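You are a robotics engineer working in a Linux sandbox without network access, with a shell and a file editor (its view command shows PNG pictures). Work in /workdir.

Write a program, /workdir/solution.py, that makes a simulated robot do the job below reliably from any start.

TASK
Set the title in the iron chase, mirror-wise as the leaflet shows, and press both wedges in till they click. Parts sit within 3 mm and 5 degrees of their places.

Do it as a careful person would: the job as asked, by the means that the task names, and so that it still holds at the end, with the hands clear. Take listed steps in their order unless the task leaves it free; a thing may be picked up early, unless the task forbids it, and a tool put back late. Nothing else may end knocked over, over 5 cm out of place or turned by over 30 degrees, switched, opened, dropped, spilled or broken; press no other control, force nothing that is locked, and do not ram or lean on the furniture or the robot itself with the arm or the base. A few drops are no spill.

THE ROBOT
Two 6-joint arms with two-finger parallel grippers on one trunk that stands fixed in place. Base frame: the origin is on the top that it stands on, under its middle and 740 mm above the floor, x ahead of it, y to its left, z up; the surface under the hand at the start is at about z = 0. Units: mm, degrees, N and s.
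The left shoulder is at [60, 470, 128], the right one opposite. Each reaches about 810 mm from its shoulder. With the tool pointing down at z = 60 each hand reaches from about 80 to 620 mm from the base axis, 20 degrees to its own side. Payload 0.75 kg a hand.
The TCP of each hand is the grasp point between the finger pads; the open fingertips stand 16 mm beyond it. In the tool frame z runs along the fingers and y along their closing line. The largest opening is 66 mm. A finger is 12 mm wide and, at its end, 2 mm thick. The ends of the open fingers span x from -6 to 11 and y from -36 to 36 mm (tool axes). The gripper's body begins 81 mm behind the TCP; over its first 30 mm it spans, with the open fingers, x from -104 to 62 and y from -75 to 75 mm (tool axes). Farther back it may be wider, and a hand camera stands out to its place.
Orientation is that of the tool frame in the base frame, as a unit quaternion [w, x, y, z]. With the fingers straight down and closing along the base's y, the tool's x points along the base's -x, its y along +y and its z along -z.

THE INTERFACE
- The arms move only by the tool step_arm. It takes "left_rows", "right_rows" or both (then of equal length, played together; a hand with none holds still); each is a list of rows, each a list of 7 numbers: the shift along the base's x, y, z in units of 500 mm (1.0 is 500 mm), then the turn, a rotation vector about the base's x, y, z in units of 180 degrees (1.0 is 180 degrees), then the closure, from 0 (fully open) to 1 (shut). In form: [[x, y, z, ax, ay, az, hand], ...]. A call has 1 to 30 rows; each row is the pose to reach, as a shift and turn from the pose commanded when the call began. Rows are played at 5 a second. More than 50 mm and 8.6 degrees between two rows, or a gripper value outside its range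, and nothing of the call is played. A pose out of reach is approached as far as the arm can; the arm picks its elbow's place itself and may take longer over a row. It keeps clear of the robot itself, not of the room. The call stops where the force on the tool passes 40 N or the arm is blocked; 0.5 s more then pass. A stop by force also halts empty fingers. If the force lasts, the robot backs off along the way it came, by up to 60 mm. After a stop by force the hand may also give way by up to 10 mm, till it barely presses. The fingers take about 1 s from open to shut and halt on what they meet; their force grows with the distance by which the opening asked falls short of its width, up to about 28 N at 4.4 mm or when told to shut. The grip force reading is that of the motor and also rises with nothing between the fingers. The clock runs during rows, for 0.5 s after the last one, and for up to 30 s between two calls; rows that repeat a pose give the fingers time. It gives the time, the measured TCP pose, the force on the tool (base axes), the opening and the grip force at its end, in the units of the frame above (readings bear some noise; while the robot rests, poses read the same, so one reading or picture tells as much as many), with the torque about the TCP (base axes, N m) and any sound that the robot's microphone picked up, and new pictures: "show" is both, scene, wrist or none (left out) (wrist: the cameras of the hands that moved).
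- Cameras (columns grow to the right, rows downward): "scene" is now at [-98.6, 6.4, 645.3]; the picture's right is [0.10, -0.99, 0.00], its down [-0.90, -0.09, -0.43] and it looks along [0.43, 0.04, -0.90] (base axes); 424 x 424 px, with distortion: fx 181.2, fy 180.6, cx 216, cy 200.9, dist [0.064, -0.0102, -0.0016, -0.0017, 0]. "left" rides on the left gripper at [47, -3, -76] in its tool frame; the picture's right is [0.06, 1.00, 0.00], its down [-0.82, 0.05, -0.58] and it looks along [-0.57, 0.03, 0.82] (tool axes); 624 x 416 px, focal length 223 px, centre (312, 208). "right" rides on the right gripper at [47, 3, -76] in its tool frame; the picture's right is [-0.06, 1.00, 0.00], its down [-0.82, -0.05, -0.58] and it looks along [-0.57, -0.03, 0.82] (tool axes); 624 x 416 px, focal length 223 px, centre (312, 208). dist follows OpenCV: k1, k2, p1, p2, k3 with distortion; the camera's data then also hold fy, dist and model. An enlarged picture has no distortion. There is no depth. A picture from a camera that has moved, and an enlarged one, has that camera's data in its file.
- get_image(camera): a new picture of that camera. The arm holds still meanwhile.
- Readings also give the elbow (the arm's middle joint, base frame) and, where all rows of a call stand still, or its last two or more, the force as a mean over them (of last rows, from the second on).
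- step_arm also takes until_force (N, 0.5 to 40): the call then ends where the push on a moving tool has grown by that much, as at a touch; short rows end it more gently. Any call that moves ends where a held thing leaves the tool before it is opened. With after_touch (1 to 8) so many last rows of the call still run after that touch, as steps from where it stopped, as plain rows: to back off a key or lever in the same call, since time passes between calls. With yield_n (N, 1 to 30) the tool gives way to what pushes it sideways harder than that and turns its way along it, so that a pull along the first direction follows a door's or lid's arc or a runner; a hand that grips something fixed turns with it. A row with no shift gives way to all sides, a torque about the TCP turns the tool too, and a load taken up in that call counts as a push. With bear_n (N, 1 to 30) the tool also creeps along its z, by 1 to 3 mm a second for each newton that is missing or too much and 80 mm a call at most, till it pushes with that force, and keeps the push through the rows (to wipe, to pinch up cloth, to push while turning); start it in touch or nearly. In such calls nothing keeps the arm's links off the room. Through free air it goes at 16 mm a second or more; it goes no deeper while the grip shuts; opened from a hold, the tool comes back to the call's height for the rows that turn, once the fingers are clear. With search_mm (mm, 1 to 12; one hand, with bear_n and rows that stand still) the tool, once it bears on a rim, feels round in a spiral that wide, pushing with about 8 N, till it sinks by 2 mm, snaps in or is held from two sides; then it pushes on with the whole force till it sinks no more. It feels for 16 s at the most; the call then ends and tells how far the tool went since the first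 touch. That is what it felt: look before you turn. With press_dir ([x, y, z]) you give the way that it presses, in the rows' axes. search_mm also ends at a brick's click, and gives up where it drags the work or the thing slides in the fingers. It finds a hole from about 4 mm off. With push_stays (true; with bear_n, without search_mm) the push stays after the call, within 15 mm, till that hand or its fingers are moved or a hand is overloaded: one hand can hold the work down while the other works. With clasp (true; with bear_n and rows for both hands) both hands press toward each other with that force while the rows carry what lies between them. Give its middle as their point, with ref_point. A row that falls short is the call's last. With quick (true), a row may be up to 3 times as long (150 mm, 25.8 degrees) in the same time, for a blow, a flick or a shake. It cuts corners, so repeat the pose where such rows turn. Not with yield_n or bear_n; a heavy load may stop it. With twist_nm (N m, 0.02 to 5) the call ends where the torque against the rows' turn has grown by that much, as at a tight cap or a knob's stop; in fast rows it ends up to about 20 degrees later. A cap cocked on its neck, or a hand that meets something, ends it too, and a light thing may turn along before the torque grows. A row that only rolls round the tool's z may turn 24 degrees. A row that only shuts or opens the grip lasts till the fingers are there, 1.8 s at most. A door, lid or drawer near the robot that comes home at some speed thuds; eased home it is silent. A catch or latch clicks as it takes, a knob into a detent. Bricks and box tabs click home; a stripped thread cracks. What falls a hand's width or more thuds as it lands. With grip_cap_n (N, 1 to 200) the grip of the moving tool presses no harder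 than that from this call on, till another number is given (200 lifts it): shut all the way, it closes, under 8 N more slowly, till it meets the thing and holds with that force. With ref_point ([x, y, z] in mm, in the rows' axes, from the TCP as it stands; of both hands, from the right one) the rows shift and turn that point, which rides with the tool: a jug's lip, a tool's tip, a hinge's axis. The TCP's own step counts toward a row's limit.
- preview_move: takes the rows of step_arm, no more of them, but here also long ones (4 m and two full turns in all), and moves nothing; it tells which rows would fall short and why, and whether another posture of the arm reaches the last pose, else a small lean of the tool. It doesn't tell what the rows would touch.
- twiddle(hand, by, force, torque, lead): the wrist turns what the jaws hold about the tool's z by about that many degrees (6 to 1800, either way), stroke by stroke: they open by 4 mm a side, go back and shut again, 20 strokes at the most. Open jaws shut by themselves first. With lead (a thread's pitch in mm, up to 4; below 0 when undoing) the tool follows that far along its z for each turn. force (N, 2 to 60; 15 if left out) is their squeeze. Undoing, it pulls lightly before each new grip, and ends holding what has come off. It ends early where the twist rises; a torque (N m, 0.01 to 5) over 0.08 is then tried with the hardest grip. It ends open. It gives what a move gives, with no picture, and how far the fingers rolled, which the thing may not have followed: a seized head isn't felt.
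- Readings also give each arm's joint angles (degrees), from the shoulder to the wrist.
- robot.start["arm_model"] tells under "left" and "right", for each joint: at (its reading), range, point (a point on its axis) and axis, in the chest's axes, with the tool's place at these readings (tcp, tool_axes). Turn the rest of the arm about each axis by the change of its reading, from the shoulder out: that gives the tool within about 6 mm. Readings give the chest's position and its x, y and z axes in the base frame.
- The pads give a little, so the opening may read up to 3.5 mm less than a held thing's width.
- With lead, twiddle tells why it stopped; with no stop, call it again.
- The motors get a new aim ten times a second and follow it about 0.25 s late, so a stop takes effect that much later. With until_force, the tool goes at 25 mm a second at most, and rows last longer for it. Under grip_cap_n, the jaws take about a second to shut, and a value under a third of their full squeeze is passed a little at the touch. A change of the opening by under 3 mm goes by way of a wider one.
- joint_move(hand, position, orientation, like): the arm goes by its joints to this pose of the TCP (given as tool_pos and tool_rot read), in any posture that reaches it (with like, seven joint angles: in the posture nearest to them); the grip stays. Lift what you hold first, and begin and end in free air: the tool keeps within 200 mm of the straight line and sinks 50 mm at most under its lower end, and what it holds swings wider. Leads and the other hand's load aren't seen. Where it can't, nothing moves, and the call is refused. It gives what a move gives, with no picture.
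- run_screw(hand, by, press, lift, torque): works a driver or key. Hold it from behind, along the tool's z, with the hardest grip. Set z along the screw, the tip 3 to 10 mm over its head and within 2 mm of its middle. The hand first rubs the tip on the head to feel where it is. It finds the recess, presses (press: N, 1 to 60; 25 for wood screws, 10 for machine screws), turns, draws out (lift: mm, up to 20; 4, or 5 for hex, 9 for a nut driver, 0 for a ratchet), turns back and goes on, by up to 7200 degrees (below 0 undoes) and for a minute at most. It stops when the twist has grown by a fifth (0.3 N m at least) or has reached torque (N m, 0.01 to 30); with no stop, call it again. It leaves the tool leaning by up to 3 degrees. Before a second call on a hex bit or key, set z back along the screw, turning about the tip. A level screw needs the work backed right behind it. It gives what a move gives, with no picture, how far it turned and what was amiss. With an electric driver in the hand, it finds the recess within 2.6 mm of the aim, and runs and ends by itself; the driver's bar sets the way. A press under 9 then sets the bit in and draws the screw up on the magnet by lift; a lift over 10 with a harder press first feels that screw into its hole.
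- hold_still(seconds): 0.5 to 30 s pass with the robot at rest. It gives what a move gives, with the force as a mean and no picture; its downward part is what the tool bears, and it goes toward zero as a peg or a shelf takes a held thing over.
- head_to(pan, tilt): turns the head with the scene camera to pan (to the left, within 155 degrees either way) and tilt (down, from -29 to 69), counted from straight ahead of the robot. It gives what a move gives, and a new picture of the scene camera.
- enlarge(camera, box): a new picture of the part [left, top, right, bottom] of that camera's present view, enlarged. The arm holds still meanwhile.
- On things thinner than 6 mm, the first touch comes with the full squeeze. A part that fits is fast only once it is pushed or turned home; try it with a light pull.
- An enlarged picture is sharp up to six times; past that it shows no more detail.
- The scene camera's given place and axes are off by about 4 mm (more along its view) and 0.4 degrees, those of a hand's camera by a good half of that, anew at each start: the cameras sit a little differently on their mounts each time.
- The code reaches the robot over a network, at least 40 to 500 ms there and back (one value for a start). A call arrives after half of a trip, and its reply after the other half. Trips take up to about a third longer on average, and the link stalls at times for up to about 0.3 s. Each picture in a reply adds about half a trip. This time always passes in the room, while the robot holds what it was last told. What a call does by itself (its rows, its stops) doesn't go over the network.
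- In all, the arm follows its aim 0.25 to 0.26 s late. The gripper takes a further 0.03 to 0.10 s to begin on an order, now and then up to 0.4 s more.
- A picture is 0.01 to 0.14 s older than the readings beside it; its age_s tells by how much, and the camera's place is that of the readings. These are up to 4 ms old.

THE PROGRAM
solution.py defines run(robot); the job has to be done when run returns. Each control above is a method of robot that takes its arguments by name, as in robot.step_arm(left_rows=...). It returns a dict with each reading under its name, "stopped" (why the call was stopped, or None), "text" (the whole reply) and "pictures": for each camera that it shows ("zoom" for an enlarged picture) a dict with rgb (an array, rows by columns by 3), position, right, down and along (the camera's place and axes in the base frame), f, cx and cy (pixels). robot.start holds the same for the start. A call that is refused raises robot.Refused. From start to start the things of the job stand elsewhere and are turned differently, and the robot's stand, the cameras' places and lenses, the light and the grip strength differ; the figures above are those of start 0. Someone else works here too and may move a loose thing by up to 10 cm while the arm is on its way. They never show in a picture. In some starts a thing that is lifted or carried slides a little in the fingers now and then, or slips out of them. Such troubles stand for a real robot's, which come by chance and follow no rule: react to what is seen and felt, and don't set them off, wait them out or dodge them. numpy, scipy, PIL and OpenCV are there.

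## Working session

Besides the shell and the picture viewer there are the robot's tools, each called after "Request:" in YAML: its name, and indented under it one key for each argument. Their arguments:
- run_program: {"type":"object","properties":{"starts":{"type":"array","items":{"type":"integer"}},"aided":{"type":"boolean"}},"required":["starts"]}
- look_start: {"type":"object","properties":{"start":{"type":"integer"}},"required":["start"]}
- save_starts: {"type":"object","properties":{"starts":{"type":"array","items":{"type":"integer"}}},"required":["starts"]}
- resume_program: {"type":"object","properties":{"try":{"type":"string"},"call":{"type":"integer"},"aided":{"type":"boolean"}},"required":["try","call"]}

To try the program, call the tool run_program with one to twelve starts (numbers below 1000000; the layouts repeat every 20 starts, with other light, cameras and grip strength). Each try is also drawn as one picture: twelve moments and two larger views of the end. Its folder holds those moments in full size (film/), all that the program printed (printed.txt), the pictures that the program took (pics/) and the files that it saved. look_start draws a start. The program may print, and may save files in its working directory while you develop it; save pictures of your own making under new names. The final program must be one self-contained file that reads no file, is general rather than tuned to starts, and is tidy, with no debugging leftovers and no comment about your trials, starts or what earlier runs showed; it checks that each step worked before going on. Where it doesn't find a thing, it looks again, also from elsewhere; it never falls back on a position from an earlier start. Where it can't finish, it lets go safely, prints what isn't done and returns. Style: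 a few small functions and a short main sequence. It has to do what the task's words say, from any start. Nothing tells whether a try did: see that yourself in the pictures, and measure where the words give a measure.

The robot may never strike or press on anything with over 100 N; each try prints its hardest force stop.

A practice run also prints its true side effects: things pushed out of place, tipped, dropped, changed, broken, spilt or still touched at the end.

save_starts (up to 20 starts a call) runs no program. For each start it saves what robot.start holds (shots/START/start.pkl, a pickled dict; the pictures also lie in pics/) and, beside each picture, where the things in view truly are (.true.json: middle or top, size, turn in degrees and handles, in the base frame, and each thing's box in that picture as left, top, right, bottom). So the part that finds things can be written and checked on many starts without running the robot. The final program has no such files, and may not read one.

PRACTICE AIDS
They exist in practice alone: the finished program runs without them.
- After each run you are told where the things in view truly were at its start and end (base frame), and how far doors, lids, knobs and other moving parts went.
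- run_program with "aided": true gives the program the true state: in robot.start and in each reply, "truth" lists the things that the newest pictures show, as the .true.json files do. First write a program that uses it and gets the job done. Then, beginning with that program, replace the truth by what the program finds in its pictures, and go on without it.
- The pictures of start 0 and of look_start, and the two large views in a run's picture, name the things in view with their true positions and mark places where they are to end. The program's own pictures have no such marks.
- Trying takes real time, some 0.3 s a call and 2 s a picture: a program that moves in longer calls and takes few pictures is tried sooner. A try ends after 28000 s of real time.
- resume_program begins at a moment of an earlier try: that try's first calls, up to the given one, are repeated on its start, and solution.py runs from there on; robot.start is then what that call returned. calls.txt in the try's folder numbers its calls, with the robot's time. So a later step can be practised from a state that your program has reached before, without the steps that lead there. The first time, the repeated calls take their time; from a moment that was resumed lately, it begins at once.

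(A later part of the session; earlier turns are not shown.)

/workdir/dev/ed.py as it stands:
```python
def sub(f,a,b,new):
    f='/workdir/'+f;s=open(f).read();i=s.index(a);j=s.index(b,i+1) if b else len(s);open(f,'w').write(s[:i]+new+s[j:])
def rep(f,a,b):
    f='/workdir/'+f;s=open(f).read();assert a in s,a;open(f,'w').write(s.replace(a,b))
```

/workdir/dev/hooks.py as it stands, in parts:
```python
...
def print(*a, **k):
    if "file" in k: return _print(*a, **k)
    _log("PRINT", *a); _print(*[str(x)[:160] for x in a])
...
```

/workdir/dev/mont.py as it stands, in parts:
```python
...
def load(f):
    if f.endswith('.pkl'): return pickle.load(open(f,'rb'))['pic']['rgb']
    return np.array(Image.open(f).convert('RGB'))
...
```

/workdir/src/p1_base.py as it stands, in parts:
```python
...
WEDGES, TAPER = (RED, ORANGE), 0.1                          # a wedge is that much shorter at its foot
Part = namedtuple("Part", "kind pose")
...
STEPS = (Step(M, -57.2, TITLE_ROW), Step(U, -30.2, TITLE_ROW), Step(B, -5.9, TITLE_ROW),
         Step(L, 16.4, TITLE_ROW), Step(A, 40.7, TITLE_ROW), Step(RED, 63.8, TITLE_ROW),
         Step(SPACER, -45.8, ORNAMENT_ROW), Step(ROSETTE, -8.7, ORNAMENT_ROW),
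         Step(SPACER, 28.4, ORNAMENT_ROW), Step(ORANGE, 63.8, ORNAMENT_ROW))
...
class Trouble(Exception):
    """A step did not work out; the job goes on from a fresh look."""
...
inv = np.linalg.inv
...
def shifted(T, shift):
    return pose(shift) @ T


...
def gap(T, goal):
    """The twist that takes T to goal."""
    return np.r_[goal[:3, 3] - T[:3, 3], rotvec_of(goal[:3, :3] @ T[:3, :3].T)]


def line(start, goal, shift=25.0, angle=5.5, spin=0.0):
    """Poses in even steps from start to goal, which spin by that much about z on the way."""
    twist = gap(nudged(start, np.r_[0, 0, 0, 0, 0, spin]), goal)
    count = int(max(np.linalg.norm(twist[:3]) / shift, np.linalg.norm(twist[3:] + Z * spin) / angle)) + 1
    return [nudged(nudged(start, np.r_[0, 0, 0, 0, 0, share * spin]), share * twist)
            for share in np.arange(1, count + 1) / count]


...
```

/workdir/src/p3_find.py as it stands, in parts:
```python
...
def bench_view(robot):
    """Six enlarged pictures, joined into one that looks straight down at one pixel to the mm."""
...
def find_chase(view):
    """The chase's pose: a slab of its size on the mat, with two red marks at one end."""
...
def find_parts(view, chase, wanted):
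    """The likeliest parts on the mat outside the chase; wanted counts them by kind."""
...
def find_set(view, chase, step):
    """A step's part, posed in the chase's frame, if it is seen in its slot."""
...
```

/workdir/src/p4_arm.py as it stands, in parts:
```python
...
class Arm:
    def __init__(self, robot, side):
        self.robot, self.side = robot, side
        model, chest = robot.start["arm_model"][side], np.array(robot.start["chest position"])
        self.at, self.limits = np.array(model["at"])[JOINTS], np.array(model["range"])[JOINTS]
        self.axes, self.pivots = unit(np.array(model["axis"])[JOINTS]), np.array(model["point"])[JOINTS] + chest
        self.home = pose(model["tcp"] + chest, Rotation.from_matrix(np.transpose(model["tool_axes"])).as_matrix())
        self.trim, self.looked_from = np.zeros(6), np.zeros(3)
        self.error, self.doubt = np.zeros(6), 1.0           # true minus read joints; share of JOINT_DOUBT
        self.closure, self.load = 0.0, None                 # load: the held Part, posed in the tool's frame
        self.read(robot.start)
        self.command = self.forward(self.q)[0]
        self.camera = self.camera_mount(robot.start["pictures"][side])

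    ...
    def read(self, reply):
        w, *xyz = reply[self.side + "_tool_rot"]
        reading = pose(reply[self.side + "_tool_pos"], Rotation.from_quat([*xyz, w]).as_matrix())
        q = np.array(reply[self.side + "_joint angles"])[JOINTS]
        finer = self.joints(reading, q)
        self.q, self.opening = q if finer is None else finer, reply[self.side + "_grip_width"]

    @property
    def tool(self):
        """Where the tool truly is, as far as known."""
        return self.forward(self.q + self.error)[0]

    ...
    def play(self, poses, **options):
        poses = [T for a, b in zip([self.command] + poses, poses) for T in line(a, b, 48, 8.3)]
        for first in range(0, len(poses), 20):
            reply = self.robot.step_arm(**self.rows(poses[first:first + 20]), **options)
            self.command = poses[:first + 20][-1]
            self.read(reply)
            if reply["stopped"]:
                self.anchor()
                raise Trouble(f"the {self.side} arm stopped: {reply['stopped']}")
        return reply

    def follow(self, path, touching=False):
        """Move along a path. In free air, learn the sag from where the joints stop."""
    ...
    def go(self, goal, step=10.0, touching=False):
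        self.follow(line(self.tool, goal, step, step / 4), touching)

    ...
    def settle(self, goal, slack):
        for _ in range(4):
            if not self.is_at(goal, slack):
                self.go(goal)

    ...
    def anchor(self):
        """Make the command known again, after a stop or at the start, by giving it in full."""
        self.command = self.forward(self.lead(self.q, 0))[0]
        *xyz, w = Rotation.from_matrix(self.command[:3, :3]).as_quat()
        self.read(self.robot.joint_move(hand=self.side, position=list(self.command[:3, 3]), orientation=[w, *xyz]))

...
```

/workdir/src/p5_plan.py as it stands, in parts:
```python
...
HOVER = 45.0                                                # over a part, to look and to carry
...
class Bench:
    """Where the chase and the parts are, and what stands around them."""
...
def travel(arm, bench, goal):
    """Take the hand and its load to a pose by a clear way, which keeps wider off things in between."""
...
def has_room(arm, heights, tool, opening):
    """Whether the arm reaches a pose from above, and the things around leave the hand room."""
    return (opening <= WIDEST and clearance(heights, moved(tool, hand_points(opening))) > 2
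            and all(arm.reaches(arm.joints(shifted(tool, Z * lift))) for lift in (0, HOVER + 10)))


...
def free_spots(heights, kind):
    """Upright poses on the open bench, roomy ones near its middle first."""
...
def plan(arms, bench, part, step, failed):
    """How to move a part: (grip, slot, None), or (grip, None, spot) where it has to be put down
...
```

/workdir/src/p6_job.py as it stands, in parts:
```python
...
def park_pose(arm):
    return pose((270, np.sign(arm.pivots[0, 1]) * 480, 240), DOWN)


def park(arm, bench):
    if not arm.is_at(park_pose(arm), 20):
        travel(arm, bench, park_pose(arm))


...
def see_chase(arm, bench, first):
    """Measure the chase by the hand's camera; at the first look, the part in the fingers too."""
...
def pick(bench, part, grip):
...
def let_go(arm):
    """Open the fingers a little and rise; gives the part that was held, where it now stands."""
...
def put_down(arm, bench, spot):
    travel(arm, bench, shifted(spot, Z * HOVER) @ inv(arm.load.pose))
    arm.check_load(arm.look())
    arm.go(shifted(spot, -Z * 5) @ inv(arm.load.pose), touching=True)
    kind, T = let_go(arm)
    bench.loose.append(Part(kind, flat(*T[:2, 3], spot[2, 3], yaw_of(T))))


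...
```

```bash
cd /workdir && cat src/p5*.py src/p6*.py
```

```text
# ---------------------------------------------------------------------------------------------
# The bench, and ways across it

HOVER = 45.0                                                # over a part, to look and to carry
MAST, MAST_RADIUS = (-15, 0), 28


def hand_points(opening):
    """Points on the underside of the fingers and of the gripper's body, in the tool's frame."""
    fingers = [(2.5 + x * wide, side * (opening / 2 + thick * out), z) for x in (-1, 1) for side in (-1, 1) for out in (0, 1)
               for z, wide, thick in ((16, 7, 2), (10, 8, 4), (3, 9, 7), (-10, 11, 12), (-24, 15, 17), (-42, 20, 25),
                                      (-60, 22, 30), (-70, 20, 42))]
    housing = [(x, y, z) for x in np.linspace(-104, 62, 12) for y in (-24, 0, 24) for z in (-75, -125)]
    rail = [(x, y, z) for x in (-22, 0, 22) for y in np.linspace(-75, 75, 11) for z in (-78, -115)]
    return np.array(fingers + housing + rail)


def grown(heights, margin):
    return cv2.dilate(np.float32(heights), cv2.getStructuringElement(cv2.MORPH_ELLIPSE, (2 * margin + 1,) * 2))


class Bench:
    """Where the chase and the parts are, and what stands around them."""

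    def __init__(self, view):
        self.chase = find_chase(view)
        self.set = {step: part for step in STEPS if (part := find_set(view, self.chase, step))}
        self.loose = find_parts(view, self.chase, Counter(step.kind for step in STEPS if step not in self.set))
        standing = standing_heights(view, self.boxes())
        standing[np.hypot(*np.meshgrid(BENCH_Y - MAST[1], BENCH_X - MAST[0])) < MAST_RADIUS] = 400
        self.standing = grown(standing, 7)

    def set_boxes(self):
        return [(self.chase @ part.pose, part.kind.size) for part in self.set.values()]

    def boxes(self, without=None):
        loose = [(part.pose, part.kind.size) for part in self.loose if part is not without]
        return [(self.chase @ pose(Z * CHASE[2] / 2), CHASE)] + self.set_boxes() + loose

    def heights(self, without=None):
        """How high things stand on each mm of the bench."""
        heights = self.standing.copy()
        for T, size in self.boxes(without):
            points = moved(T, corners(np.add(size, (5, 5, 2 * RELIEF))))
            inside = cv2.fillConvexPoly(np.zeros(heights.shape, np.uint8), outline_on_bench(points), 1) > 0
            heights[inside] = heights[inside].clip(min=points[:, 2].max())
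        return heights


def clearance(heights, points):
    """How far the lowest of the points lies above what stands under it."""
    i, j = np.rint(points[:, :2] - (BENCH_X[0], BENCH_Y[0])).astype(int).clip(0, np.array(heights.shape) - 1).T
    return (points[:, 2] - heights[i, j]).min()


def ways(arm, start, goal, levels=(0, 25, 50, 80, 120), middles=(None, 230, 170, 290)):
    """Paths between two tool poses: low before high, straight before round by the bench's middle."""
    end = arm.joints(goal)
    if end is None:
        return
    spin = (end - arm.q - arm.error)[[0, 5]] @ arm.axes[[0, 5], 2]
    for level, x in product(levels, middles):
        z = min(start[2, 3], goal[2, 3]) + level
        first, last = (shifted(T, Z * max(z - T[2, 3], 0)) for T in (start, goal))
        out, back = (T if x is None else shifted(T, X * (x - T[0, 3])) for T in (first, last))
        legs = ((start, first, 0), (first, out, 0), (out, back, spin), (back, last, 0), (last, goal, 0))
        yield [T for a, b, turning in legs if turning or not np.allclose(a, b) for T in line(a, b, spin=turning) + [b]]


def travel(arm, bench, goal):
    """Take the hand and its load to a pose by a clear way, which keeps wider off things in between."""
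    start, points, near = arm.tool, hand_points(arm.opening), bench.heights()
    far = grown(near, 14)
    if arm.load:
        points = np.vstack([points, moved(arm.load.pose, corners(arm.load.kind.size))])
    needed = min(12, *(clearance(near, moved(T, points)) - 3 for T in (start, goal)))

    def clear(T):
        between = min(np.linalg.norm((T - end)[:2, 3]) for end in (start, goal)) > 30
        return clearance(far if between else near, moved(T, points)) >= needed

    for path in ways(arm, start, goal):
        if all(clear(T) for a, b in zip([start] + path, path) for T in line(a, b, 10, 3)) and not arm.objection(path):
            return arm.follow(path)
    raise Trouble(f"no clear way for the {arm.side} arm")


# ---------------------------------------------------------------------------------------------
# Choosing a grip

TIP_HEIGHT = 11.5                                           # fingertips over a part's foot
Grip = namedtuple("Grip", "arm kind yaw lean")              # the hand's yaw and lean on an upright part


def hold_of(grip):
    """The tool's pose in the part's frame."""
    height = TIP_HEIGHT + 0.1 * abs(grip.lean) - grip.kind.size[2] / 2
    return pose(Z * height, turn(Z * grip.yaw) @ turn(Y * grip.lean) @ DOWN) @ pose(-FINGERTIP - X * 0.1 * grip.lean)


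def skew_of(grip):
    return abs((grip.yaw + 45) % 90 - 45)


def width_of(grip):
    return grip.kind.size[1 - round(grip.yaw / 90) % 2]


def opening_for(grip):
    return width_of(grip) + 13 + 0.4 * skew_of(grip)


def oddness(grip):
    return abs(grip.lean) + skew_of(grip)


def strain(grip, at):
    """A cost for holding a part there: an odd grip, a long reach, a wrist far round."""
    q = grip.arm.joints(at @ hold_of(grip))
    return oddness(grip) + max(55 - q[2], 0) / 3 + max(abs(q[5]) - 120, 0) / 10


def has_room(arm, heights, tool, opening):
    """Whether the arm reaches a pose from above, and the things around leave the hand room."""
    return (opening <= WIDEST and clearance(heights, moved(tool, hand_points(opening))) > 2
            and all(arm.reaches(arm.joints(shifted(tool, Z * lift))) for lift in (0, HOVER + 10)))


def can_hold(grip, heights, at):
    return has_room(grip.arm, heights, at @ hold_of(grip), opening_for(grip))


def may_hold(grip, at):
    """Whether the robot's own body leaves the hand room at a part there; the other arm will make way."""
    tool = shifted(at @ hold_of(grip), -5 * unit(at[:3, 3]))
    objections = (grip.arm.objection(way + [tool]) for way in ways(grip.arm, grip.arm.tool, shifted(tool, Z * HOVER), [0], [230]))
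    return any(not why or "other arm" in why for why in objections)


def free_spots(heights, kind):
    """Upright poses on the open bench, roomy ones near its middle first."""
    room = cv2.distanceTransform(np.uint8(heights == 0), cv2.DIST_L2, 5)
    spots = {(x, y): room[int(x - BENCH_X[0]), int(y - BENCH_Y[0])] for x in range(120, 380, 20) for y in range(-200, 201, 20)}
    for x, y in sorted(spots, key=lambda spot: np.hypot(spot[0] - 200, spot[1]) / 8 - min(spots[spot], 50)):
        if spots[x, y] > max(kind.size) / 2 + 14:
            yield from (flat(x, y, kind.size[2] / 2, yaw) for yaw in range(0, 360, 45))


def plan(arms, bench, part, step, failed):
    """How to move a part: (grip, slot, None), or (grip, None, spot) where it has to be put down
    on a spot from which another grip takes it to its slot. failed counts grips that went wrong."""
    heights = bench.heights(without=part)
    square = [Grip(*way) for way in product(arms, [part.kind], (0, 90, 180, 270), (0, 12, -12, 24, -24))]
    takes = {grip: strain(grip, part.pose) + 15 * failed[grip] for grip in square if can_hold(grip, heights, part.pose)}
    sets = [(strain(grip, bench.chase @ slot), grip, slot) for grip, slot in product(square, slots(step))
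            if abs((slot @ hold_of(grip))[1, 1]) > 0.9 and can_hold(grip, bench.standing, bench.chase @ slot)]
    for cost, grip, slot in sorted(sets, key=lambda way: way[0] + takes.get(way[1], 0)):
        if cost + takes.get(grip, 99) < 55 and may_hold(grip, part.pose) and may_hold(grip, bench.chase @ slot):
            return grip, slot, None
    sets.sort(key=lambda way: way[0] + 15 * failed[way[1]])
    second = next((grip for _, grip, slot in sets if may_hold(grip, bench.chase @ slot)), None)
    every = [Grip(*way) for way in product(arms, [part.kind], range(0, 360, 5), range(-36, 37, 6))]
    for first in sorted(every, key=lambda grip: takes.get(grip, 10 + oddness(grip) + 15 * failed[grip])):
        if second and can_hold(first, heights, part.pose) and may_hold(first, part.pose):
            for spot in free_spots(heights, part.kind):
                if all(can_hold(grip, heights, spot) and strain(grip, spot) < oddness(grip) + 5 for grip in (first, second)):
                    if may_hold(first, spot) and may_hold(second, spot):
                        return first, None, spot
    raise Trouble(f"no way to bring the {part.kind.name} to its place")


# ---------------------------------------------------------------------------------------------
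# The steps

def park_pose(arm):
    return pose((270, np.sign(arm.pivots[0, 1]) * 480, 240), DOWN)


def park(arm, bench):
    if not arm.is_at(park_pose(arm), 20):
        travel(arm, bench, park_pose(arm))


def see_part(arm, bench, part, first):
    """Where a loose part is, by the hand's camera."""
    found = arm.locate(arm.look(), partial(part_edges, part.kind), part.pose, bench.boxes(), first)
    if found is None:
        raise Trouble(f"the {part.kind.name} is not where it was")
    return Part(part.kind, flat(*found[:3, 3], yaw_of(found)))


def see_load(arm, view):
    if not arm.check_load(view):
        raise Trouble(f"the {arm.load.kind.name} is not seen in the fingers")


def see_chase(arm, bench, first):
    """Measure the chase by the hand's camera; at the first look, the part in the fingers too."""
    view, boxes = arm.look(), bench.set_boxes()
    if arm.load:
        if first:
            see_load(arm, view)
        boxes.append((view.tool @ arm.load.pose, arm.load.kind.size))
    start = flat(*bench.chase[:2, 3], 0, yaw_of(bench.chase)) if first else bench.chase
    found = arm.locate(view, chase_edges, start, boxes, first)
    if found is None:
        raise Trouble("the chase is not where it was")
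    bench.chase = found
    return view


def pick(bench, part, grip):
    arm, hold = grip.arm, hold_of(grip)
    arm.grip(opening_for(grip))
    travel(arm, bench, shifted(part.pose @ hold, Z * HOVER))
    bench.loose = [other for other in bench.loose if other is not part]
    part = see_part(arm, bench, part, first=True)
    arm.settle(shifted(part.pose @ hold, Z * 22), slack=2)
    arm.go(part.pose @ hold)
    part = see_part(arm, bench, part, first=False)
    arm.settle(part.pose @ hold, slack=1.3)
    arm.grip(0)
    if not width_of(grip) - 4 < arm.opening < opening_for(grip) - 8:
        raise Trouble(f"the fingers missed the {part.kind.name}")
    held = inv(arm.tool) @ part.pose
    arm.load = Part(part.kind, nudged(held, gap(held, inv(hold)) * (0, 1, 0, 1, 0, 1)))
    arm.go(shifted(part.pose @ hold, Z * HOVER))
    see_load(arm, arm.look())


def let_go(arm):
    """Open the fingers a little and rise; gives the part that was held, where it now stands."""
    part = Part(arm.load.kind, arm.tool @ arm.load.pose)
    arm.grip(arm.opening + 9)
    arm.load = None
    arm.go(shifted(arm.tool, Z * 35))
    return part


def put_down(arm, bench, spot):
    travel(arm, bench, shifted(spot, Z * HOVER) @ inv(arm.load.pose))
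    arm.check_load(arm.look())
    arm.go(shifted(spot, -Z * 5) @ inv(arm.load.pose), touching=True)
    kind, T = let_go(arm)
    bench.loose.append(Part(kind, flat(*T[:2, 3], spot[2, 3], yaw_of(T))))


def insert(arm, bench, step, slot):
    """Lower the held part past its neighbour, line it up just over the channel, and set it in."""
    def aim(aside, up):
        return bench.chase @ shifted(slot, (aside, 0, up)) @ inv(arm.load.pose)

    def miss():
        return gap(slot, inv(bench.chase) @ arm.tool @ arm.load.pose)

    facing = np.sign((slot @ inv(arm.load.pose))[0, 0])
    lookout = facing * max(40 - facing * step.x, 0)
    for attempt in range(6):
        if attempt % 2 == 0:
            travel(arm, bench, aim(lookout, HOVER))
            see_chase(arm, bench, first=True)
            arm.settle(aim(4, 33), slack=2)
            arm.go(aim(4, 15), step=6)
            see_chase(arm, bench, first=False)
        arm.settle(aim(0.4 * attempt, 15), slack=1)
        arm.go(aim(0.4 * attempt, -3 - attempt), step=4, touching=True)
        see_chase(arm, bench, first=False)
        if miss()[2] < 6.5:
            break
        arm.go(aim(2, 15 if attempt % 2 == 0 else HOVER), step=6)
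    else:
        raise Trouble(f"the {step.kind.name} does not go into its channel")
    if step.kind in WEDGES:
        wedge_test(arm, bench, aim, miss)
    kind, T = let_go(arm)
    bench.set[step] = Part(kind, inv(bench.chase) @ T)


def wedge_test(arm, bench, aim, miss):
    for down in (8, 14, 20, 28, 36, 44):
        arm.go(aim(0, -down), step=3, touching=True)
        see_chase(arm, bench, first=False)
        r = arm.play([arm.command] * 3)
        _log("WEDGE", down, miss(), r[arm.side + "_wrist_force"], r["text"][-200:])
    arm.go(aim(0, 0), step=5, touching=True)


def set_part(arms, bench, step, failed):
    """Bring a step's part into its slot, by way of a spot on the bench if need be."""
    for _ in range(3):
        parts = [part for part in bench.loose if part.kind == step.kind]
        if not parts:
            raise Trouble(f"the {step.kind.name} is not seen")
        part = parts[-1]
        grip, slot, spot = plan(arms, bench, part, step, failed)
        for other in arms:
            if other is not grip.arm:
                park(other, bench)
        pick(bench, part, grip)
        if spot is None:
            insert(grip.arm, bench, step, slot)
            return grip.arm
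        put_down(grip.arm, bench, spot)


def press(arm, bench, step):
    arm.grip(0)
    top = bench.chase @ bench.set[step].pose
    goal = pose(top[:3, 3] + Z * 11, arm.tool[:3, :3]) @ pose(-FINGERTIP)
    arm.settle(shifted(goal, Z * 4))
    for force in (5, 10, 15, 20, 25, 30):
        reply = arm.play([arm.command] * 5, bear_n=force)
        print(force, (inv(bench.chase) @ arm.tool)[:3, 3].round(1), reply[arm.side + "_wrist_force"], {k: v for k, v in reply.items() if "sound" in k})
        if "click" in reply["text"]:
            break
    arm.play([shifted(arm.command, Z * 60)])
    arm.anchor()


def clear_hand(arm, bench):
    """Rise, put down what is still held, and go to the side."""
    if arm.load is None or arm.opening < 5:
        arm.load = None
        arm.grip(arm.opening + 9)
    if arm.tool[2, 3] < 60:
        arm.go(shifted(arm.tool, Z * (75 - arm.tool[2, 3])))
    if arm.load:
        heights, held = bench.heights(), inv(arm.load.pose)
        spot = next(spot for spot in free_spots(heights, arm.load.kind) if has_room(arm, heights, spot @ held, arm.opening + 9))
        put_down(arm, bench, spot)
    park(arm, bench)


def run(robot):
    arms = [Arm(robot, side) for side in ("left", "right")]
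    for arm in arms:
        arm.anchor()
        arm.follow(line(arm.tool, park_pose(arm)))
    failed = Counter()
    for _ in range(5):
        bench = Bench(bench_view(robot))
        todo = [step for step in STEPS if step not in bench.set]
        print("to do:", len(todo))
        if not todo:
            return
        try:
            for step in todo:
                arm = set_part(arms, bench, step, failed)
        except Trouble as trouble:
            print("Looking again:", trouble)
        for arm in arms:
            clear_hand(arm, bench)
```

```bash
cd /workdir && cat dev/hooks.py dev/ed.py build.sh
```

```text
# ---- development hooks (not part of the final program) ----
import pickle as _pk, time as _tm, traceback as _tb
np.set_printoptions(precision=1, suppress=True, linewidth=220)
_LOG = open("log.txt", "w"); _S = dict(n=0, t=0, pic=None, truth=None, surveys=0)
def _log(*a): print("%6.1f" % _S["t"], *a, file=_LOG, flush=True)
_print = print
def print(*a, **k):
    if "file" in k: return _print(*a, **k)
    _log("PRINT", *a); _print(*[str(x)[:160] for x in a])
class _Spy:
    def __init__(s, r): s._r = r; s.start = r.start; s.Refused = r.Refused; s.calls = 0; s.tiles = []
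    def __getattr__(s, name):
        def call(**k):
            r = getattr(s._r, name)(**k); s.calls += name != "preview_move"
            _S["t"] = r.get("t", _S["t"]); _S["calls"] = s.calls
            if r.get("truth"): _S["truth"] = r["truth"]
            extra = {a: b for a, b in r.items() if not a.startswith(("left_", "right_", "chest", "head")) and "joints allow" not in a and "of its own" not in a and a not in ("t", "text", "pictures", "truth", "stopped")}
            if name != "preview_move" and (extra or r["stopped"]): _log("REPLY", name, r["stopped"], extra)
            if name == "preview_move" and "short" in r["text"]: _log("preview", r["text"][:130])
            if name == "head_to": s.tiles = []; s.wide = r["pictures"]["scene"]
            if name == "enlarge":
                if not _S.get("keys"): _S["keys"] = 1; _log("enlarge keys", list(r))
                _S["pic"] = r["pictures"]["zoom"]
                if k["camera"] == "scene":
                    s.tiles.append(_S["pic"])
                    if len(s.tiles) == 6:
                        _pk.dump(dict(tiles=s.tiles, wide=s.wide), open("survey%d.pkl" % _S["surveys"], "wb")); _S["surveys"] += 1
            return r
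        return call
_fit = fit_edges
def fit_edges(view, edges, start, freedom, boxes=()):
    f = _fit(view, edges, start, freedom, boxes)
    if getattr(edges, 'func', None) is finger_edges: _log('fingers', f.support, f.pose[:3, 3])
    if view.tool is not None:
        kind = getattr(edges, "args", [None])[0]; _S["n"] += 1
        _log("  fit", _S["n"], kind.name if kind else "chase", "held" if len(freedom) == 6 else "", "sup %.2f" % f.support, "doubt", f.doubt, "chg", gap(start, f.pose))
        _pk.dump(dict(jpg=cv2.imencode(".jpg", _S["pic"]["rgb"], [1, 95])[1], lens={a: _S["pic"][a] for a in ("f", "cx", "cy")}, camera=view.camera, tool=view.tool, opening=view.opening,
                      kind=kind and kind.name, start=start, freedom=freedom, boxes=list(boxes), pose=f.pose, support=f.support), open("fit%03d.pkl" % _S["n"], "wb"))
    return f
_follow = Arm.follow; _MOVES = []
def _follow2(self, path, touching=False, **k):
    q0 = self.q; cm, way = self.commands(path)
    r = _follow(self, path, touching, **k)
    _MOVES.append(dict(side=self.side, q0=q0, q=self.q, cmd=cm[-1], way=way, touch=touching, n=len(path), lever=self.forward(self.q)[1][:, 2], load=self.load and self.load.kind.name)); _pk.dump(_MOVES, open("moves.pkl", "wb"))
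    _log("  move", self.side, "n", len(path), "to", path[-1][:3, 3], "miss", gap(path[-1], self.tool), "touch" if touching else "", "trim", self.trim[1:3].round(2).tolist(), "w", self.opening)
    return r
Arm.follow = _follow2
def _wrap(name, show):
    f = globals()[name]
    def g(*a, **k):
        t = _tm.process_time(); r = f(*a, **k); _log(name.upper(), "call", _S.get("calls"), "cpu %.1f" % (_tm.process_time() - t), show(r, *a)); return r
    globals()[name] = g
_wrap("plan", lambda r, *a: (r[0].kind.name, r[0].arm.side, r[0].yaw, r[0].lean, "direct" if r[2] is None else r[2][:2, 3]))
_wrap("pick", lambda r, b, p, g: ("held", gap(inv(hold_of(g)), g.arm.load.pose), "err", g.arm.error))
_wrap("insert", lambda r, arm, b, step, slot: ("off slot", gap(slot, b.set[step].pose), "err", arm.error))
def _true(name, near=None):
    c = [t for t in _S["truth"] or [] if t["name"] == name]
    if near is not None: c.sort(key=lambda t: np.linalg.norm(np.array(t["centre"]) - near))
    return c and flat(*c[0]["centre"], c[0].get("yaw", 0))
_NAME = {M: 'letter m type', U: 'letter u type', B: 'letter b type', L: 'letter l type', A: 'letter a type', ROSETTE: 'rosette type', SPACER: 'wooden spacer', RED: 'red wedge', ORANGE: 'orange wedge'}
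def _seen(r, arm, bench, *a):
    if not arm.load: return ""
    T = arm.tool @ arm.load.pose; rel = inv(bench.chase) @ T
    c, p = _true("iron chase"), _true(_NAME[arm.load.kind], T[:3, 3]); out = "est %s yaw %.1f" % (rel[:3, 3], yaw_of(rel))
    if len(c) and len(p): t = inv(c) @ p; out += " true %s yaw %.1f" % (t[:3, 3] + Z * (9 - 1.5 * (arm.load.kind in GLYPHS)), yaw_of(t))
    return out
_wrap("see_chase", _seen)
_run = run
def run(robot):
    spy = _Spy(robot)
    if robot.start.get("t", 1) > 0 or "arm_model" not in robot.start:
        _log("resumed", list(robot.start))
        spy.start = {**_pk.load(open("/workdir/shots/0/start.pkl", "rb")), **robot.start, **robot.hold_still(seconds=0.5)}
        spy.start["pictures"] = {c: robot.get_image(camera=c)["pictures"][c] for c in ("left", "right")}
    try: _run(spy)
    except Exception: _log(_tb.format_exc()); _print(_tb.format_exc()[-500:])
def sub(f,a,b,new):
    f='/workdir/'+f;s=open(f).read();i=s.index(a);j=s.index(b,i+1) if b else len(s);open(f,'w').write(s[:i]+new+s[j:])
def rep(f,a,b):
    f='/workdir/'+f;s=open(f).read();assert a in s,a;open(f,'w').write(s.replace(a,b))
#!/bin/bash
cd /workdir
if [ "$1" = final ]; then cat src/p*.py > solution.py; else cat src/p*.py dev/hooks.py > solution.py; fi
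python3 -m py_compile solution.py && wc -l solution.py
```

```bash
cd /workdir && cat > /tmp/e.py <<'EOF'
exec(open('dev/ed.py').read())
rep('src/p4_arm.py','''        self.closure, self.load = 0.0, None                 # load: the held Part, posed in the tool's frame
''','''        self.closure, self.load = 0.0, None                 # load: the held Part, posed in the tool's frame
        self.heard = ""
''')
rep('src/p4_arm.py','''        self.q, self.opening = q if finer is None else finer, reply[self.side + "_grip_width"]
''','''        self.q, self.opening = q if finer is None else finer, reply[self.side + "_grip_width"]
        self.heard += str(reply.get("heard") or "")
''')
rep('src/p4_arm.py','''raise Trouble(f"the {self.side} arm stopped: {reply['stopped']}")''','''raise Trouble(f"the {self.side} arm was stopped")''')
rep('src/p5_plan.py','15 * failed','10 * failed')
rep('src/p5_plan.py','''    def __init__(self, view):
        self.chase = find_chase(view)
        self.set = {step: part for step in STEPS if (part := find_set(view, self.chase, step))}
        self.loose = find_parts(view, self.chase, Counter(step.kind for step in STEPS if step not in self.set))
''','''    def __init__(self, view, clicked):
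        self.chase = find_chase(view)
        self.set = {step: part for step in STEPS if (part := find_set(view, self.chase, step))}
        self.loose = find_parts(view, self.chase, Counter(step.kind for step in STEPS if step not in self.set))
        for step in set(self.set) - clicked:
            if step.kind in WEDGES:
                self.loose.append(Part(step.kind, self.chase @ self.set.pop(step).pose))
''')
sub('src/p6_job.py','def insert(',None,'''def has_clicked(arm):
    """Whether a wedge was heard to snap home, and not to pop out again."""
    return arm.heard.rfind("snap") > arm.heard.rfind("pop")


def press(arm, aim):
    """Press the held wedge down, harder and harder, till it clicks."""
    for depth in (8, 12, 16, 20):
        if not has_clicked(arm):
            arm.go(aim(0, -depth), step=3, touching=True)
            if has_clicked(arm):
                arm.go(aim(0, -5), step=5, touching=True)
    return has_clicked(arm)


def insert(arm, bench, step, slot):
    """Lower the held part past its neighbour, line it up just over the channel, and set it in."""
    def aim(aside, up):
        return bench.chase @ shifted(slot, (aside, 0, up)) @ inv(arm.load.pose)

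    facing = np.sign((slot @ inv(arm.load.pose))[0, 0])
    lookout = facing * max(40 - facing * step.x, 0)
    arm.heard = ""
    for attempt in range(6):
        if attempt % 2 == 0:
            travel(arm, bench, aim(lookout, HOVER))
            see_chase(arm, bench, first=True)
            arm.settle(aim(4, 33), slack=2)
            arm.go(aim(4, 15), step=6)
            see_chase(arm, bench, first=False)
        arm.settle(aim(0.4 * attempt, 15), slack=1)
        arm.go(aim(0.4 * attempt, -3 - attempt), step=4, touching=True)
        see_chase(arm, bench, first=False)
        height = gap(aim(0, 0), arm.tool)[2]
        if height < 8 and press(arm, aim) if step.kind in WEDGES else height < 6.5:
            kind, T = let_go(arm)
            bench.set[step] = Part(kind, inv(bench.chase) @ T)
            return
        arm.go(aim(2, 15 if attempt % 2 == 0 else HOVER), step=6)
    raise Trouble(f"the {step.kind.name} does not go into its channel")


def set_part(arms, bench, step, failed):
    """Bring a step's part into its slot, by way of a spot on the bench if need be. Gives the arm
    that set it."""
    for _ in range(3):
        parts = [part for part in bench.loose if part.kind == step.kind]
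        if not parts:
            raise Trouble(f"the {step.kind.name} is not seen")
        grip, slot, spot = plan(arms, bench, parts[-1], step, failed)
        for other in arms:
            if other is not grip.arm:
                park(other, bench)
        failed[grip] += 1
        pick(bench, parts[-1], grip)
        if spot is None:
            insert(grip.arm, bench, step, slot)
        else:
            put_down(grip.arm, bench, spot)
        failed[grip] -= 1
        if step in bench.set:
            return grip.arm
    raise Trouble(f"the {step.kind.name} can't be turned the right way")


def clear_hand(arm, bench):
    """Rise, put down what is still held, and go to the side."""
    if arm.load is None or arm.opening < 5:
        arm.load = None
        arm.grip(arm.opening + 9)
    if arm.tool[2, 3] < 60:
        arm.go(shifted(arm.tool, Z * (75 - arm.tool[2, 3])))
    if arm.load:
        heights, held = bench.heights(), inv(arm.load.pose)
        spot = next(spot for spot in free_spots(heights, arm.load.kind) if has_room(arm, heights, spot @ held, arm.opening + 9))
        put_down(arm, bench, spot)
    park(arm, bench)


def run(robot):
    arms = [Arm(robot, side) for side in ("left", "right")]
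    for arm in arms:
        arm.anchor()
        arm.follow(line(arm.tool, park_pose(arm)))
    failed, clicked = Counter(), set()
    for _ in range(8):
        bench = Bench(bench_view(robot), clicked)
        todo = [step for step in STEPS if step not in bench.set]
        if not todo:
            print("The title is set, and both wedges have clicked.")
            return
        try:
            for step in todo:
                if has_clicked(set_part(arms, bench, step, failed)):
                    clicked.add(step)
        except (Trouble, robot.Refused) as trouble:
            print("Looking again:", trouble)
        for arm in arms:
            clear_hand(arm, bench)
    print("Not done:", ", ".join(step.kind.name for step in todo))
''')
EOF
python3 /tmp/e.py && ./build.sh
```

```text
1168 solution.py
```

Request:
run_program:
  starts: [0]
  aided: true

```text
start 0: the program ran to its end; ended at 634 s after 428 calls; force stops 0; side effects: none; picture: runs/019_start0/film.png
truly, at the start (base frame, mm): iron chase middle [301.0, 1.0, 9.0], turned -178.0 degrees; letter m type middle [206.0, -116.0, 12.0], turned 74.0 degrees; letter u type middle [103.0, 127.0, 12.0], turned -96.0 degrees; letter b type middle [405.0, -217.0, 12.0], turned -53.0 degrees; letter l type middle [172.0, 89.0, 12.0], turned -72.0 degrees; letter a type middle [311.0, 399.0, 12.0], turned -150.0 degrees; rosette type middle [148.0, 17.0, 12.0], turned -90.0 degrees; wooden spacer middle [321.0, 187.0, 10.0], turned -51.0 degrees; wooden spacer middle [284.0, -178.0, 10.0], turned -70.0 degrees; red wedge middle [291.0, 125.0, 11.0], turned 5.0 degrees; orange wedge middle [464.0, 316.0, 11.0], turned 173.0 degrees; title leaflet middle [476.0, 41.0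, 147.0], turned -90.0 degrees; green handle middle [375.0, -275.0, 45.0], turned -90.0 degrees; red handle middle [305.0, -275.0, 45.0], turned -90.0 degrees; blue handle middle [235.0, -275.0, 45.0], turned -90.0 degrees; white handle middle [335.0, -340.0, 45.0], turned -90.0 degrees
truly, at the end (base frame, mm): iron chase middle [301.0, 1.0, 9.0], turned -178.0 degrees; letter m type middle [359.0, -21.0, 20.0], turned -178.0 degrees; letter u type middle [332.0, -22.0, 20.0], turned -178.0 degrees; letter b type middle [308.0, -23.0, 20.0], turned -177.0 degrees; letter l type middle [286.0, -24.0, 20.0], turned -177.0 degrees; letter a type middle [261.0, -25.0, 20.0], turned -178.0 degrees; rosette type middle [148.0, 17.0, 12.0], turned -90.0 degrees; wooden spacer middle [321.0, 187.0, 10.0], turned -51.0 degrees; wooden spacer middle [284.0, -178.0, 10.0], turned -70.0 degrees; red wedge middle [238.0, -26.0, 19.0], turned -178.0 degrees; orange wedge middle [464.0, 316.0, 11.0], turned 173.0 degrees; iron tool stand middle [310.0, -520.0, 17.0], turned -90.0 degrees; ferrule middle [225.0, -465.0, 7.0], turned -90.0 degrees; ferrule middle [225.0, -520.0, 7.0], turned -90.0 degrees; tool leaflet middle [481.0, -520.0, 147.0], turned -90.0 degrees; ferrule middle [225.0, -410.0, 7.0], turned -90.0 degrees
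Looking again: no clear way for the right arm
Looking again: the spacer is not where it was
Looking again: the spacer is not where it was
Looking again: the spacer is not where it was
Looking again: the spacer is not where it was
Looking again: the spacer is not where it was
Looking again: the spacer is not where it was
Looking again: the spacer is not where it was
Not done: spacer, rosette, spacer, orange wedge
```

```bash
cd /workdir && grep -n -A22 "INSERT" runs/019_start0/log.txt | tail -24 | cut -c1-200; grep -n "spacer" runs/019_start0/log.txt | head -8 | cut -c1-200
```

```text
--
181: 418.9 INSERT call 180 cpu 1.6 ('off slot', array([ 0.7, -0. ,  0.1, -0.1, -0.1,  0.1]), 'err', array([-0.1,  0.4,  0. , -2.6,  0.5, -6. ]))
182- 418.9 PLAN call 180 cpu 1.1 ('spacer', 'left', 180, 0, 'direct')
183- 430.5   move left n 25 to [326.4 187.8  72.5] miss [ 0.6 -1.3  1.7 -0.3 -0.1  0.1]  trim [0.09, -0.01] w 35.2
184- 430.5   fit 47 spacer  sup 0.53 doubt [0.1 0.1 1. ] chg [-1.   3.4  2.4  0.3  0.1 -0.9]
185- 430.5 PRINT Looking again: the spacer is not where it was
186- 438.2   move left n 15 to [270. 480. 240.] miss [-3.3  1.   2.7  0.2 -0.6  0. ]  trim [0.65, -0.12] w 43.9
187- 441.2 PLAN call 194 cpu 1.0 ('spacer', 'left', 180, 0, 'direct')
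188- 463.4   move left n 15 to [326.4 187.8  72.5] miss [-0.7 -0.4 -5.6  0.1  0.4  0.3]  trim [0.16, -0.28] w 35.0
189- 463.4   fit 48 spacer  sup 0.53 doubt [0.1 0.1 0.9] chg [-1.3  3.8  2.9  0.4  0.1 -0.9]
190- 463.4 PRINT Looking again: the spacer is not where it was
191- 471.2   move left n 15 to [270. 480. 240.] miss [-1.3 -0.8  2.5  0.4 -0.3  0. ]  trim [0.49, -0.17] w 43.6
192- 474.2 PLAN call 207 cpu 0.9 ('spacer', 'left', 180, 0, 'direct')
193- 496.4   move left n 15 to [326.4 187.8  72.5] miss [ 1.4 -0.1 -2.4  0.   0.5  0.2]  trim [0.07, 0.08] w 34.7
194- 496.4   fit 49 spacer  sup 0.53 doubt [0.1 0.1 0.9] chg [-1.2  3.7  3.3  0.3  0.1 -1. ]
195- 496.4 PRINT Looking again: the spacer is not where it was
196- 504.1   move left n 15 to [270. 480. 240.] miss [-2.7  0.7  1.2  0.4 -0.3 -0.2]  trim [0.58, -0.11] w 43.9
197- 507.0 PLAN call 220 cpu 1.2 ('spacer', 'left', 180, 12, 'direct')
198- 529.9   move left n 15 to [329.3 184.4  72.6] miss [ 2.  -0.5 -3.6  0.1  0.5  0.4]  trim [0.02, 0.2] w 35.1
199- 529.9   fit 50 spacer  sup 0.53 doubt [0.2 0.1 0.9] chg [-0.7  3.7  5.3  0.3  0.1 -0.8]
200- 529.9 PRINT Looking again: the spacer is not where it was
201- 537.6   move left n 15 to [270. 480. 240.] miss [-0.9 -0.6  0.6 -0.2 -0.4 -0.1]  trim [0.3, 0.09] w 44.1
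202- 540.6 PLAN call 233 cpu 1.2 ('spacer', 'left', 180, -12, 'direct')
203- 562.9   move left n 15 to [323.5 191.3  73.6] miss [-0.5  2.  -3.1  0.6  0.2 -0.2]  trim [0.1, -0.07] w 35.1
182: 418.9 PLAN call 180 cpu 1.1 ('spacer', 'left', 180, 0, 'direct')
184: 430.5   fit 47 spacer  sup 0.53 doubt [0.1 0.1 1. ] chg [-1.   3.4  2.4  0.3  0.1 -0.9]
185: 430.5 PRINT Looking again: the spacer is not where it was
187: 441.2 PLAN call 194 cpu 1.0 ('spacer', 'left', 180, 0, 'direct')
189: 463.4   fit 48 spacer  sup 0.53 doubt [0.1 0.1 0.9] chg [-1.3  3.8  2.9  0.4  0.1 -0.9]
190: 463.4 PRINT Looking again: the spacer is not where it was
192: 474.2 PLAN call 207 cpu 0.9 ('spacer', 'left', 180, 0, 'direct')
194: 496.4   fit 49 spacer  sup 0.53 doubt [0.1 0.1 0.9] chg [-1.2  3.7  3.3  0.3  0.1 -1. ]
```

View /workdir/runs/019_start0/film.png

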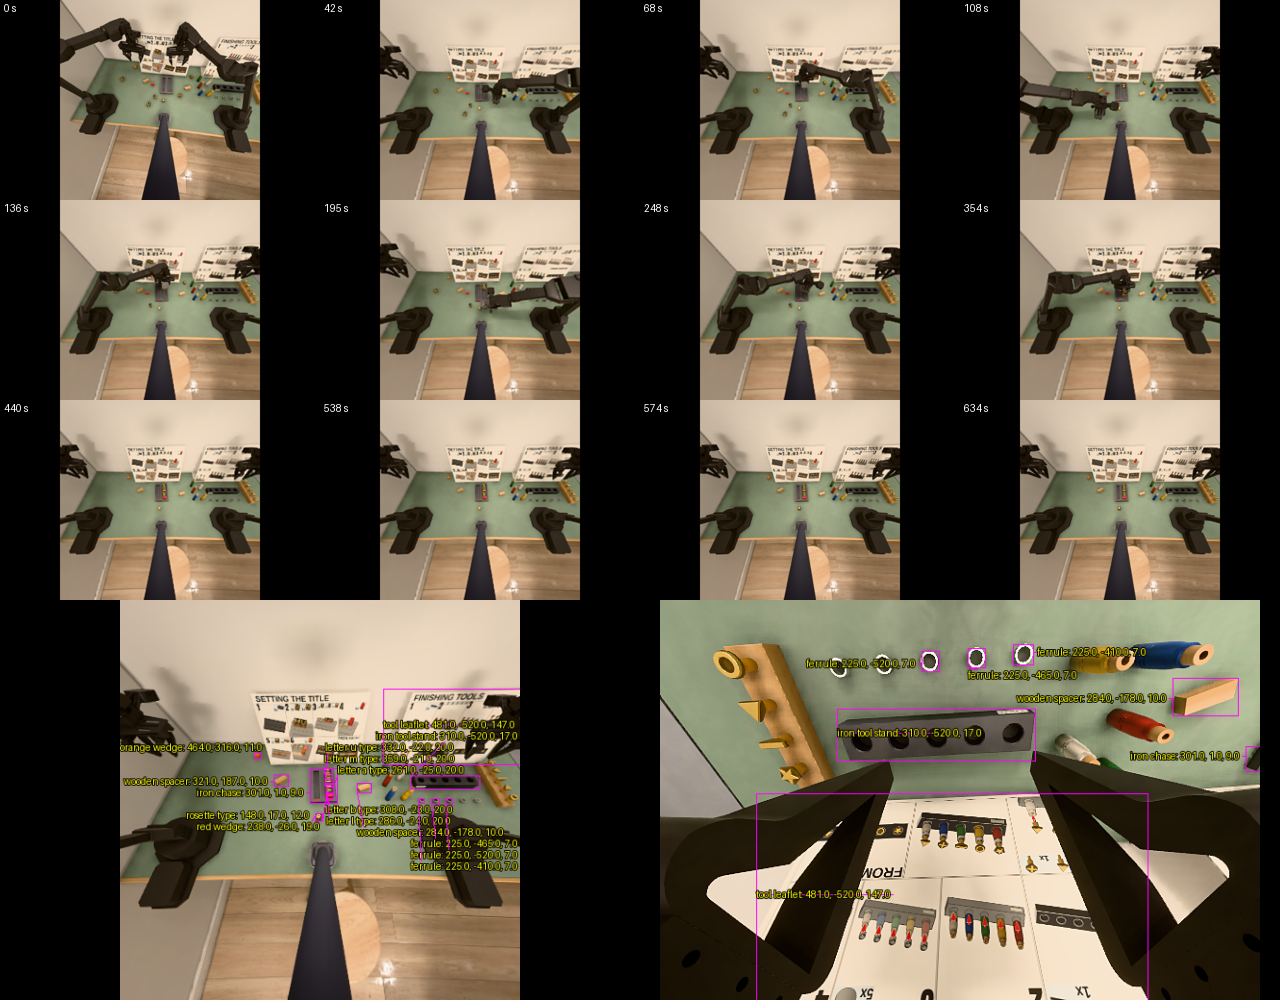

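```bash
cd /workdir && cat dev/fv.py dev/z3.py; python3 dev/fv.py runs/019_start0 47 50; grep -n -B6 "no clear way" runs/019_start0/log.txt | cut -c1-200
```

```text
"""fv.py rundir n n n...: draw logged fits (refit with -r)"""
from lib import *
def loadfit(f):
    d=pickle.load(open(f,'rb'));d['rgb']=cv2.imdecode(d['jpg'],1)
    d['view']=View(tones(d['rgb']),d['lens'],d['camera'],d['tool'],d['opening'])
    k=[k for k in KINDS if k.name==d['kind']];d['k']=k[0] if k else None
    d['edges']=partial(part_edges,k[0]) if k else chase_edges
    return d
if __name__=='__main__':
    a=sys.argv[1:];re='-r' in a;raw='-n' in a;a=[x for x in a if x[0]!='-'];ims=[]
    for n in a[1:]:
        d=loadfit(f'runs/{a[0]}/fit{int(n):03d}.pkl');T=d['pose'];sup=d['support']
        if re: f=fit_edges(d['view'],d['edges'],d['start'],d['freedom'],d['boxes']);T=f.pose;sup=f.support;print(n,sup,f.doubt,gap(d['start'],T))
        im=((d['rgb']/255.)**.7*255).astype(np.uint8)
        if not raw: draw(im,d['view'],d['edges'],T,d['boxes'])
        cv2.putText(im,'%s %.2f'%(n,sup),(5,20),0,.6,(255,255,0),2);ims.append(im)
    mont(ims,2 if len(ims)<5 else 3,'pics/m.png',1 if len(ims)<5 else .8)
from fv import *
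d=loadfit(sys.argv[1]);v=d['view'];T=d['pose'];E=d['edges'](moved(inv(T),v.eye));E=E[v.sees(moved(T,E[:,:3]),d['boxes'])]
slope,off,st,ax=edge_profiles(v,lambda e:E,T,np.eye(6)*.1,());wh,wo=edge_peaks(off,st);w=wo/(1+(wh/4)**2);k=w.argmax(1);r=np.arange(len(k));r,w=wh[r,k],wo[r,k]
P3=moved(T,E[:,:3]);uv=v.project(P3);al=unit(v.project(P3+.1*E[:,3:6]@T[:3,:3].T)-uv);ac=al[:,::-1]*(1,-1)
sg=np.sign(((uv-v.project(T[:3,3]))*ac).sum(1));key=[tuple(np.round(e[:3]*(1-abs(e[3:6]))).astype(int).tolist()) for e in E]
print('eye',moved(inv(T),v.eye))
for kk in sorted(set(key)): m=np.array([a==kk for a in key]);print(kk,m.sum(),'%+.1f px w %.1f'%(np.median((r*sg)[m]),np.median(w[m])))
70- 171.2   move right n 1 to [ 404.5 -211.6   28.9] miss [-5.1  7.1  5.1  0.4 -0.2  1.2]  trim [0.84, 0.08] w 43.5
71- 173.2   move right n 2 to [ 404.5 -211.6   28.9] miss [-4.8  7.8  4.4  0.4 -0.4  1. ]  trim [0.98, 0.08] w 43.5
72- 175.1   move right n 2 to [ 404.5 -211.6   28.9] miss [-4.4  7.9  4.4  0.4 -0.5  1.2]  trim [1.12, 0.1] w 43.5
73- 179.2   move right n 5 to [ 404.5 -211.6   73.9] miss [ 3.8 -9.7 -8.4 -0.8  0.9 -1.4]  trim [0.87, -0.0] w 29.1
74- 179.2   fit 17 letter B held sup 1.00 doubt [0.3 0.1 0.4] chg [ 0.5 -0.7 -0.6 -0.1 -0.2 -0.1]
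75- 179.2 PICK call 76 cpu 1.3 ('held', array([-8.6, -0. ,  6.8, -0.1, -0.2,  0.1]), 'err', array([-0.2,  0.7, -0.9,  0.1,  0.8, -3. ]))
76: 179.2 PRINT Looking again: no clear way for the right armTraceback (most recent call last):
  File "/workdir/dev/fv.py", line 12, in <module>
    d=loadfit(f'runs/{a[0]}/fit{int(n):03d}.pkl');T=d['pose'];sup=d['support']
  File "/workdir/dev/fv.py", line 4, in loadfit
    d=pickle.load(open(f,'rb'));d['rgb']=cv2.imdecode(d['jpg'],1)
                  ~~~~^^^^^^^^
FileNotFoundError: [Errno 2] No such file or directory: 'runs/runs/019_start0/fit047.pkl'
```

View /workdir/pics/m.png

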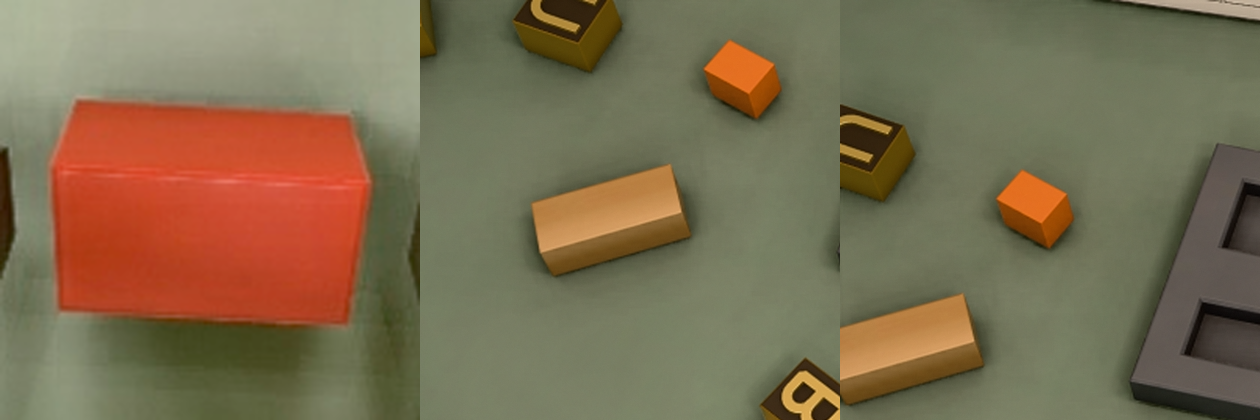

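```bash
cd /workdir && python3 dev/fv.py 019_start0 47 50; python3 dev/z3.py runs/019_start0/fit047.pkl; sed -n 58,73p runs/019_start0/log.txt | cut -c1-200
```

```text
eye [ 39.57   3.08 135.97]
(-26, 0, 10) 18 -1.9 px w 1.0
(0, -11, 10) 43 +1.6 px w 1.0
(0, 11, 10) 43 +0.4 px w 1.0
(26, -11, 0) 16 +0.1 px w 0.9
(26, 0, -10) 18 +0.3 px w 0.9
(26, 0, 10) 18 +0.2 px w 1.0
(26, 11, 0) 16 -0.0 px w 0.8
 133.0 preview right hand would fall short: row 16, 17, 18, 19, 20, 21, 22 (row 16: the arm would meet the other arm; short by 8.0 mm and 3.0 deg
 133.0 PLAN call 57 cpu 0.6 ('letter B', 'right', 0, -12, 'direct')
 144.8   move left n 34 to [270. 480. 240.] miss [-0.7 -0.7  2.4  0.2 -0.9 -0.2]  trim [0.33, -0.02] w 38.6
 156.3   move right n 33 to [ 405.1 -208.7   73.6] miss [ 1.8 -1.1 -2.4 -0.   0.2 -0.2]  trim [0.11, -0.05] w 43.5
 156.3   fit 15 letter B  sup 1.00 doubt [0.3 0.1 0.5] chg [-0.7 -6.5  3.3 -0.5 -0.2 -3.6]
 159.1   move right n 2 to [ 404.5 -211.5   50.9] miss [-2.3  3.9  2.   0.5  0.   0.8]  trim [0.2, -0.05] w 43.5
 160.8   move right n 1 to [ 404.5 -211.5   50.9] miss [-2.8  3.8  1.   0.3  0.1  0.4]  trim [0.24, -0.05] w 43.5
 162.7   move right n 1 to [ 404.5 -211.5   50.9] miss [-3.2  3.4  0.5  0.1  0.2  0.4]  trim [0.25, -0.05] w 43.5
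 164.5   move right n 1 to [ 404.5 -211.5   50.9] miss [-3.   3.4  0.5  0.1  0.2  0.4]  trim [0.26, -0.03] w 43.5
 166.7   move right n 3 to [ 404.5 -211.5   28.9] miss [-1.4  6.3  7.3  0.8 -0.6  0.7]  trim [0.48, 0.06] w 43.5
 166.7   fit 16 letter B  sup 0.93 doubt [0.3 0.1 0.3] chg [-0.1 -0.7 -0.2 -0.   0.  -0.5]
 169.4   move right n 2 to [ 404.5 -211.6   28.9] miss [-4.1  6.9  5.6  0.4 -0.4  1.2]  trim [0.66, 0.08] w 43.5
 171.2   move right n 1 to [ 404.5 -211.6   28.9] miss [-5.1  7.1  5.1  0.4 -0.2  1.2]  trim [0.84, 0.08] w 43.5
 173.2   move right n 2 to [ 404.5 -211.6   28.9] miss [-4.8  7.8  4.4  0.4 -0.4  1. ]  trim [0.98, 0.08] w 43.5
 175.1   move right n 2 to [ 404.5 -211.6   28.9] miss [-4.4  7.9  4.4  0.4 -0.5  1.2]  trim [1.12, 0.1] w 43.5
 179.2   move right n 5 to [ 404.5 -211.6   73.9] miss [ 3.8 -9.7 -8.4 -0.8  0.9 -1.4]  trim [0.87, -0.0] w 29.1
```

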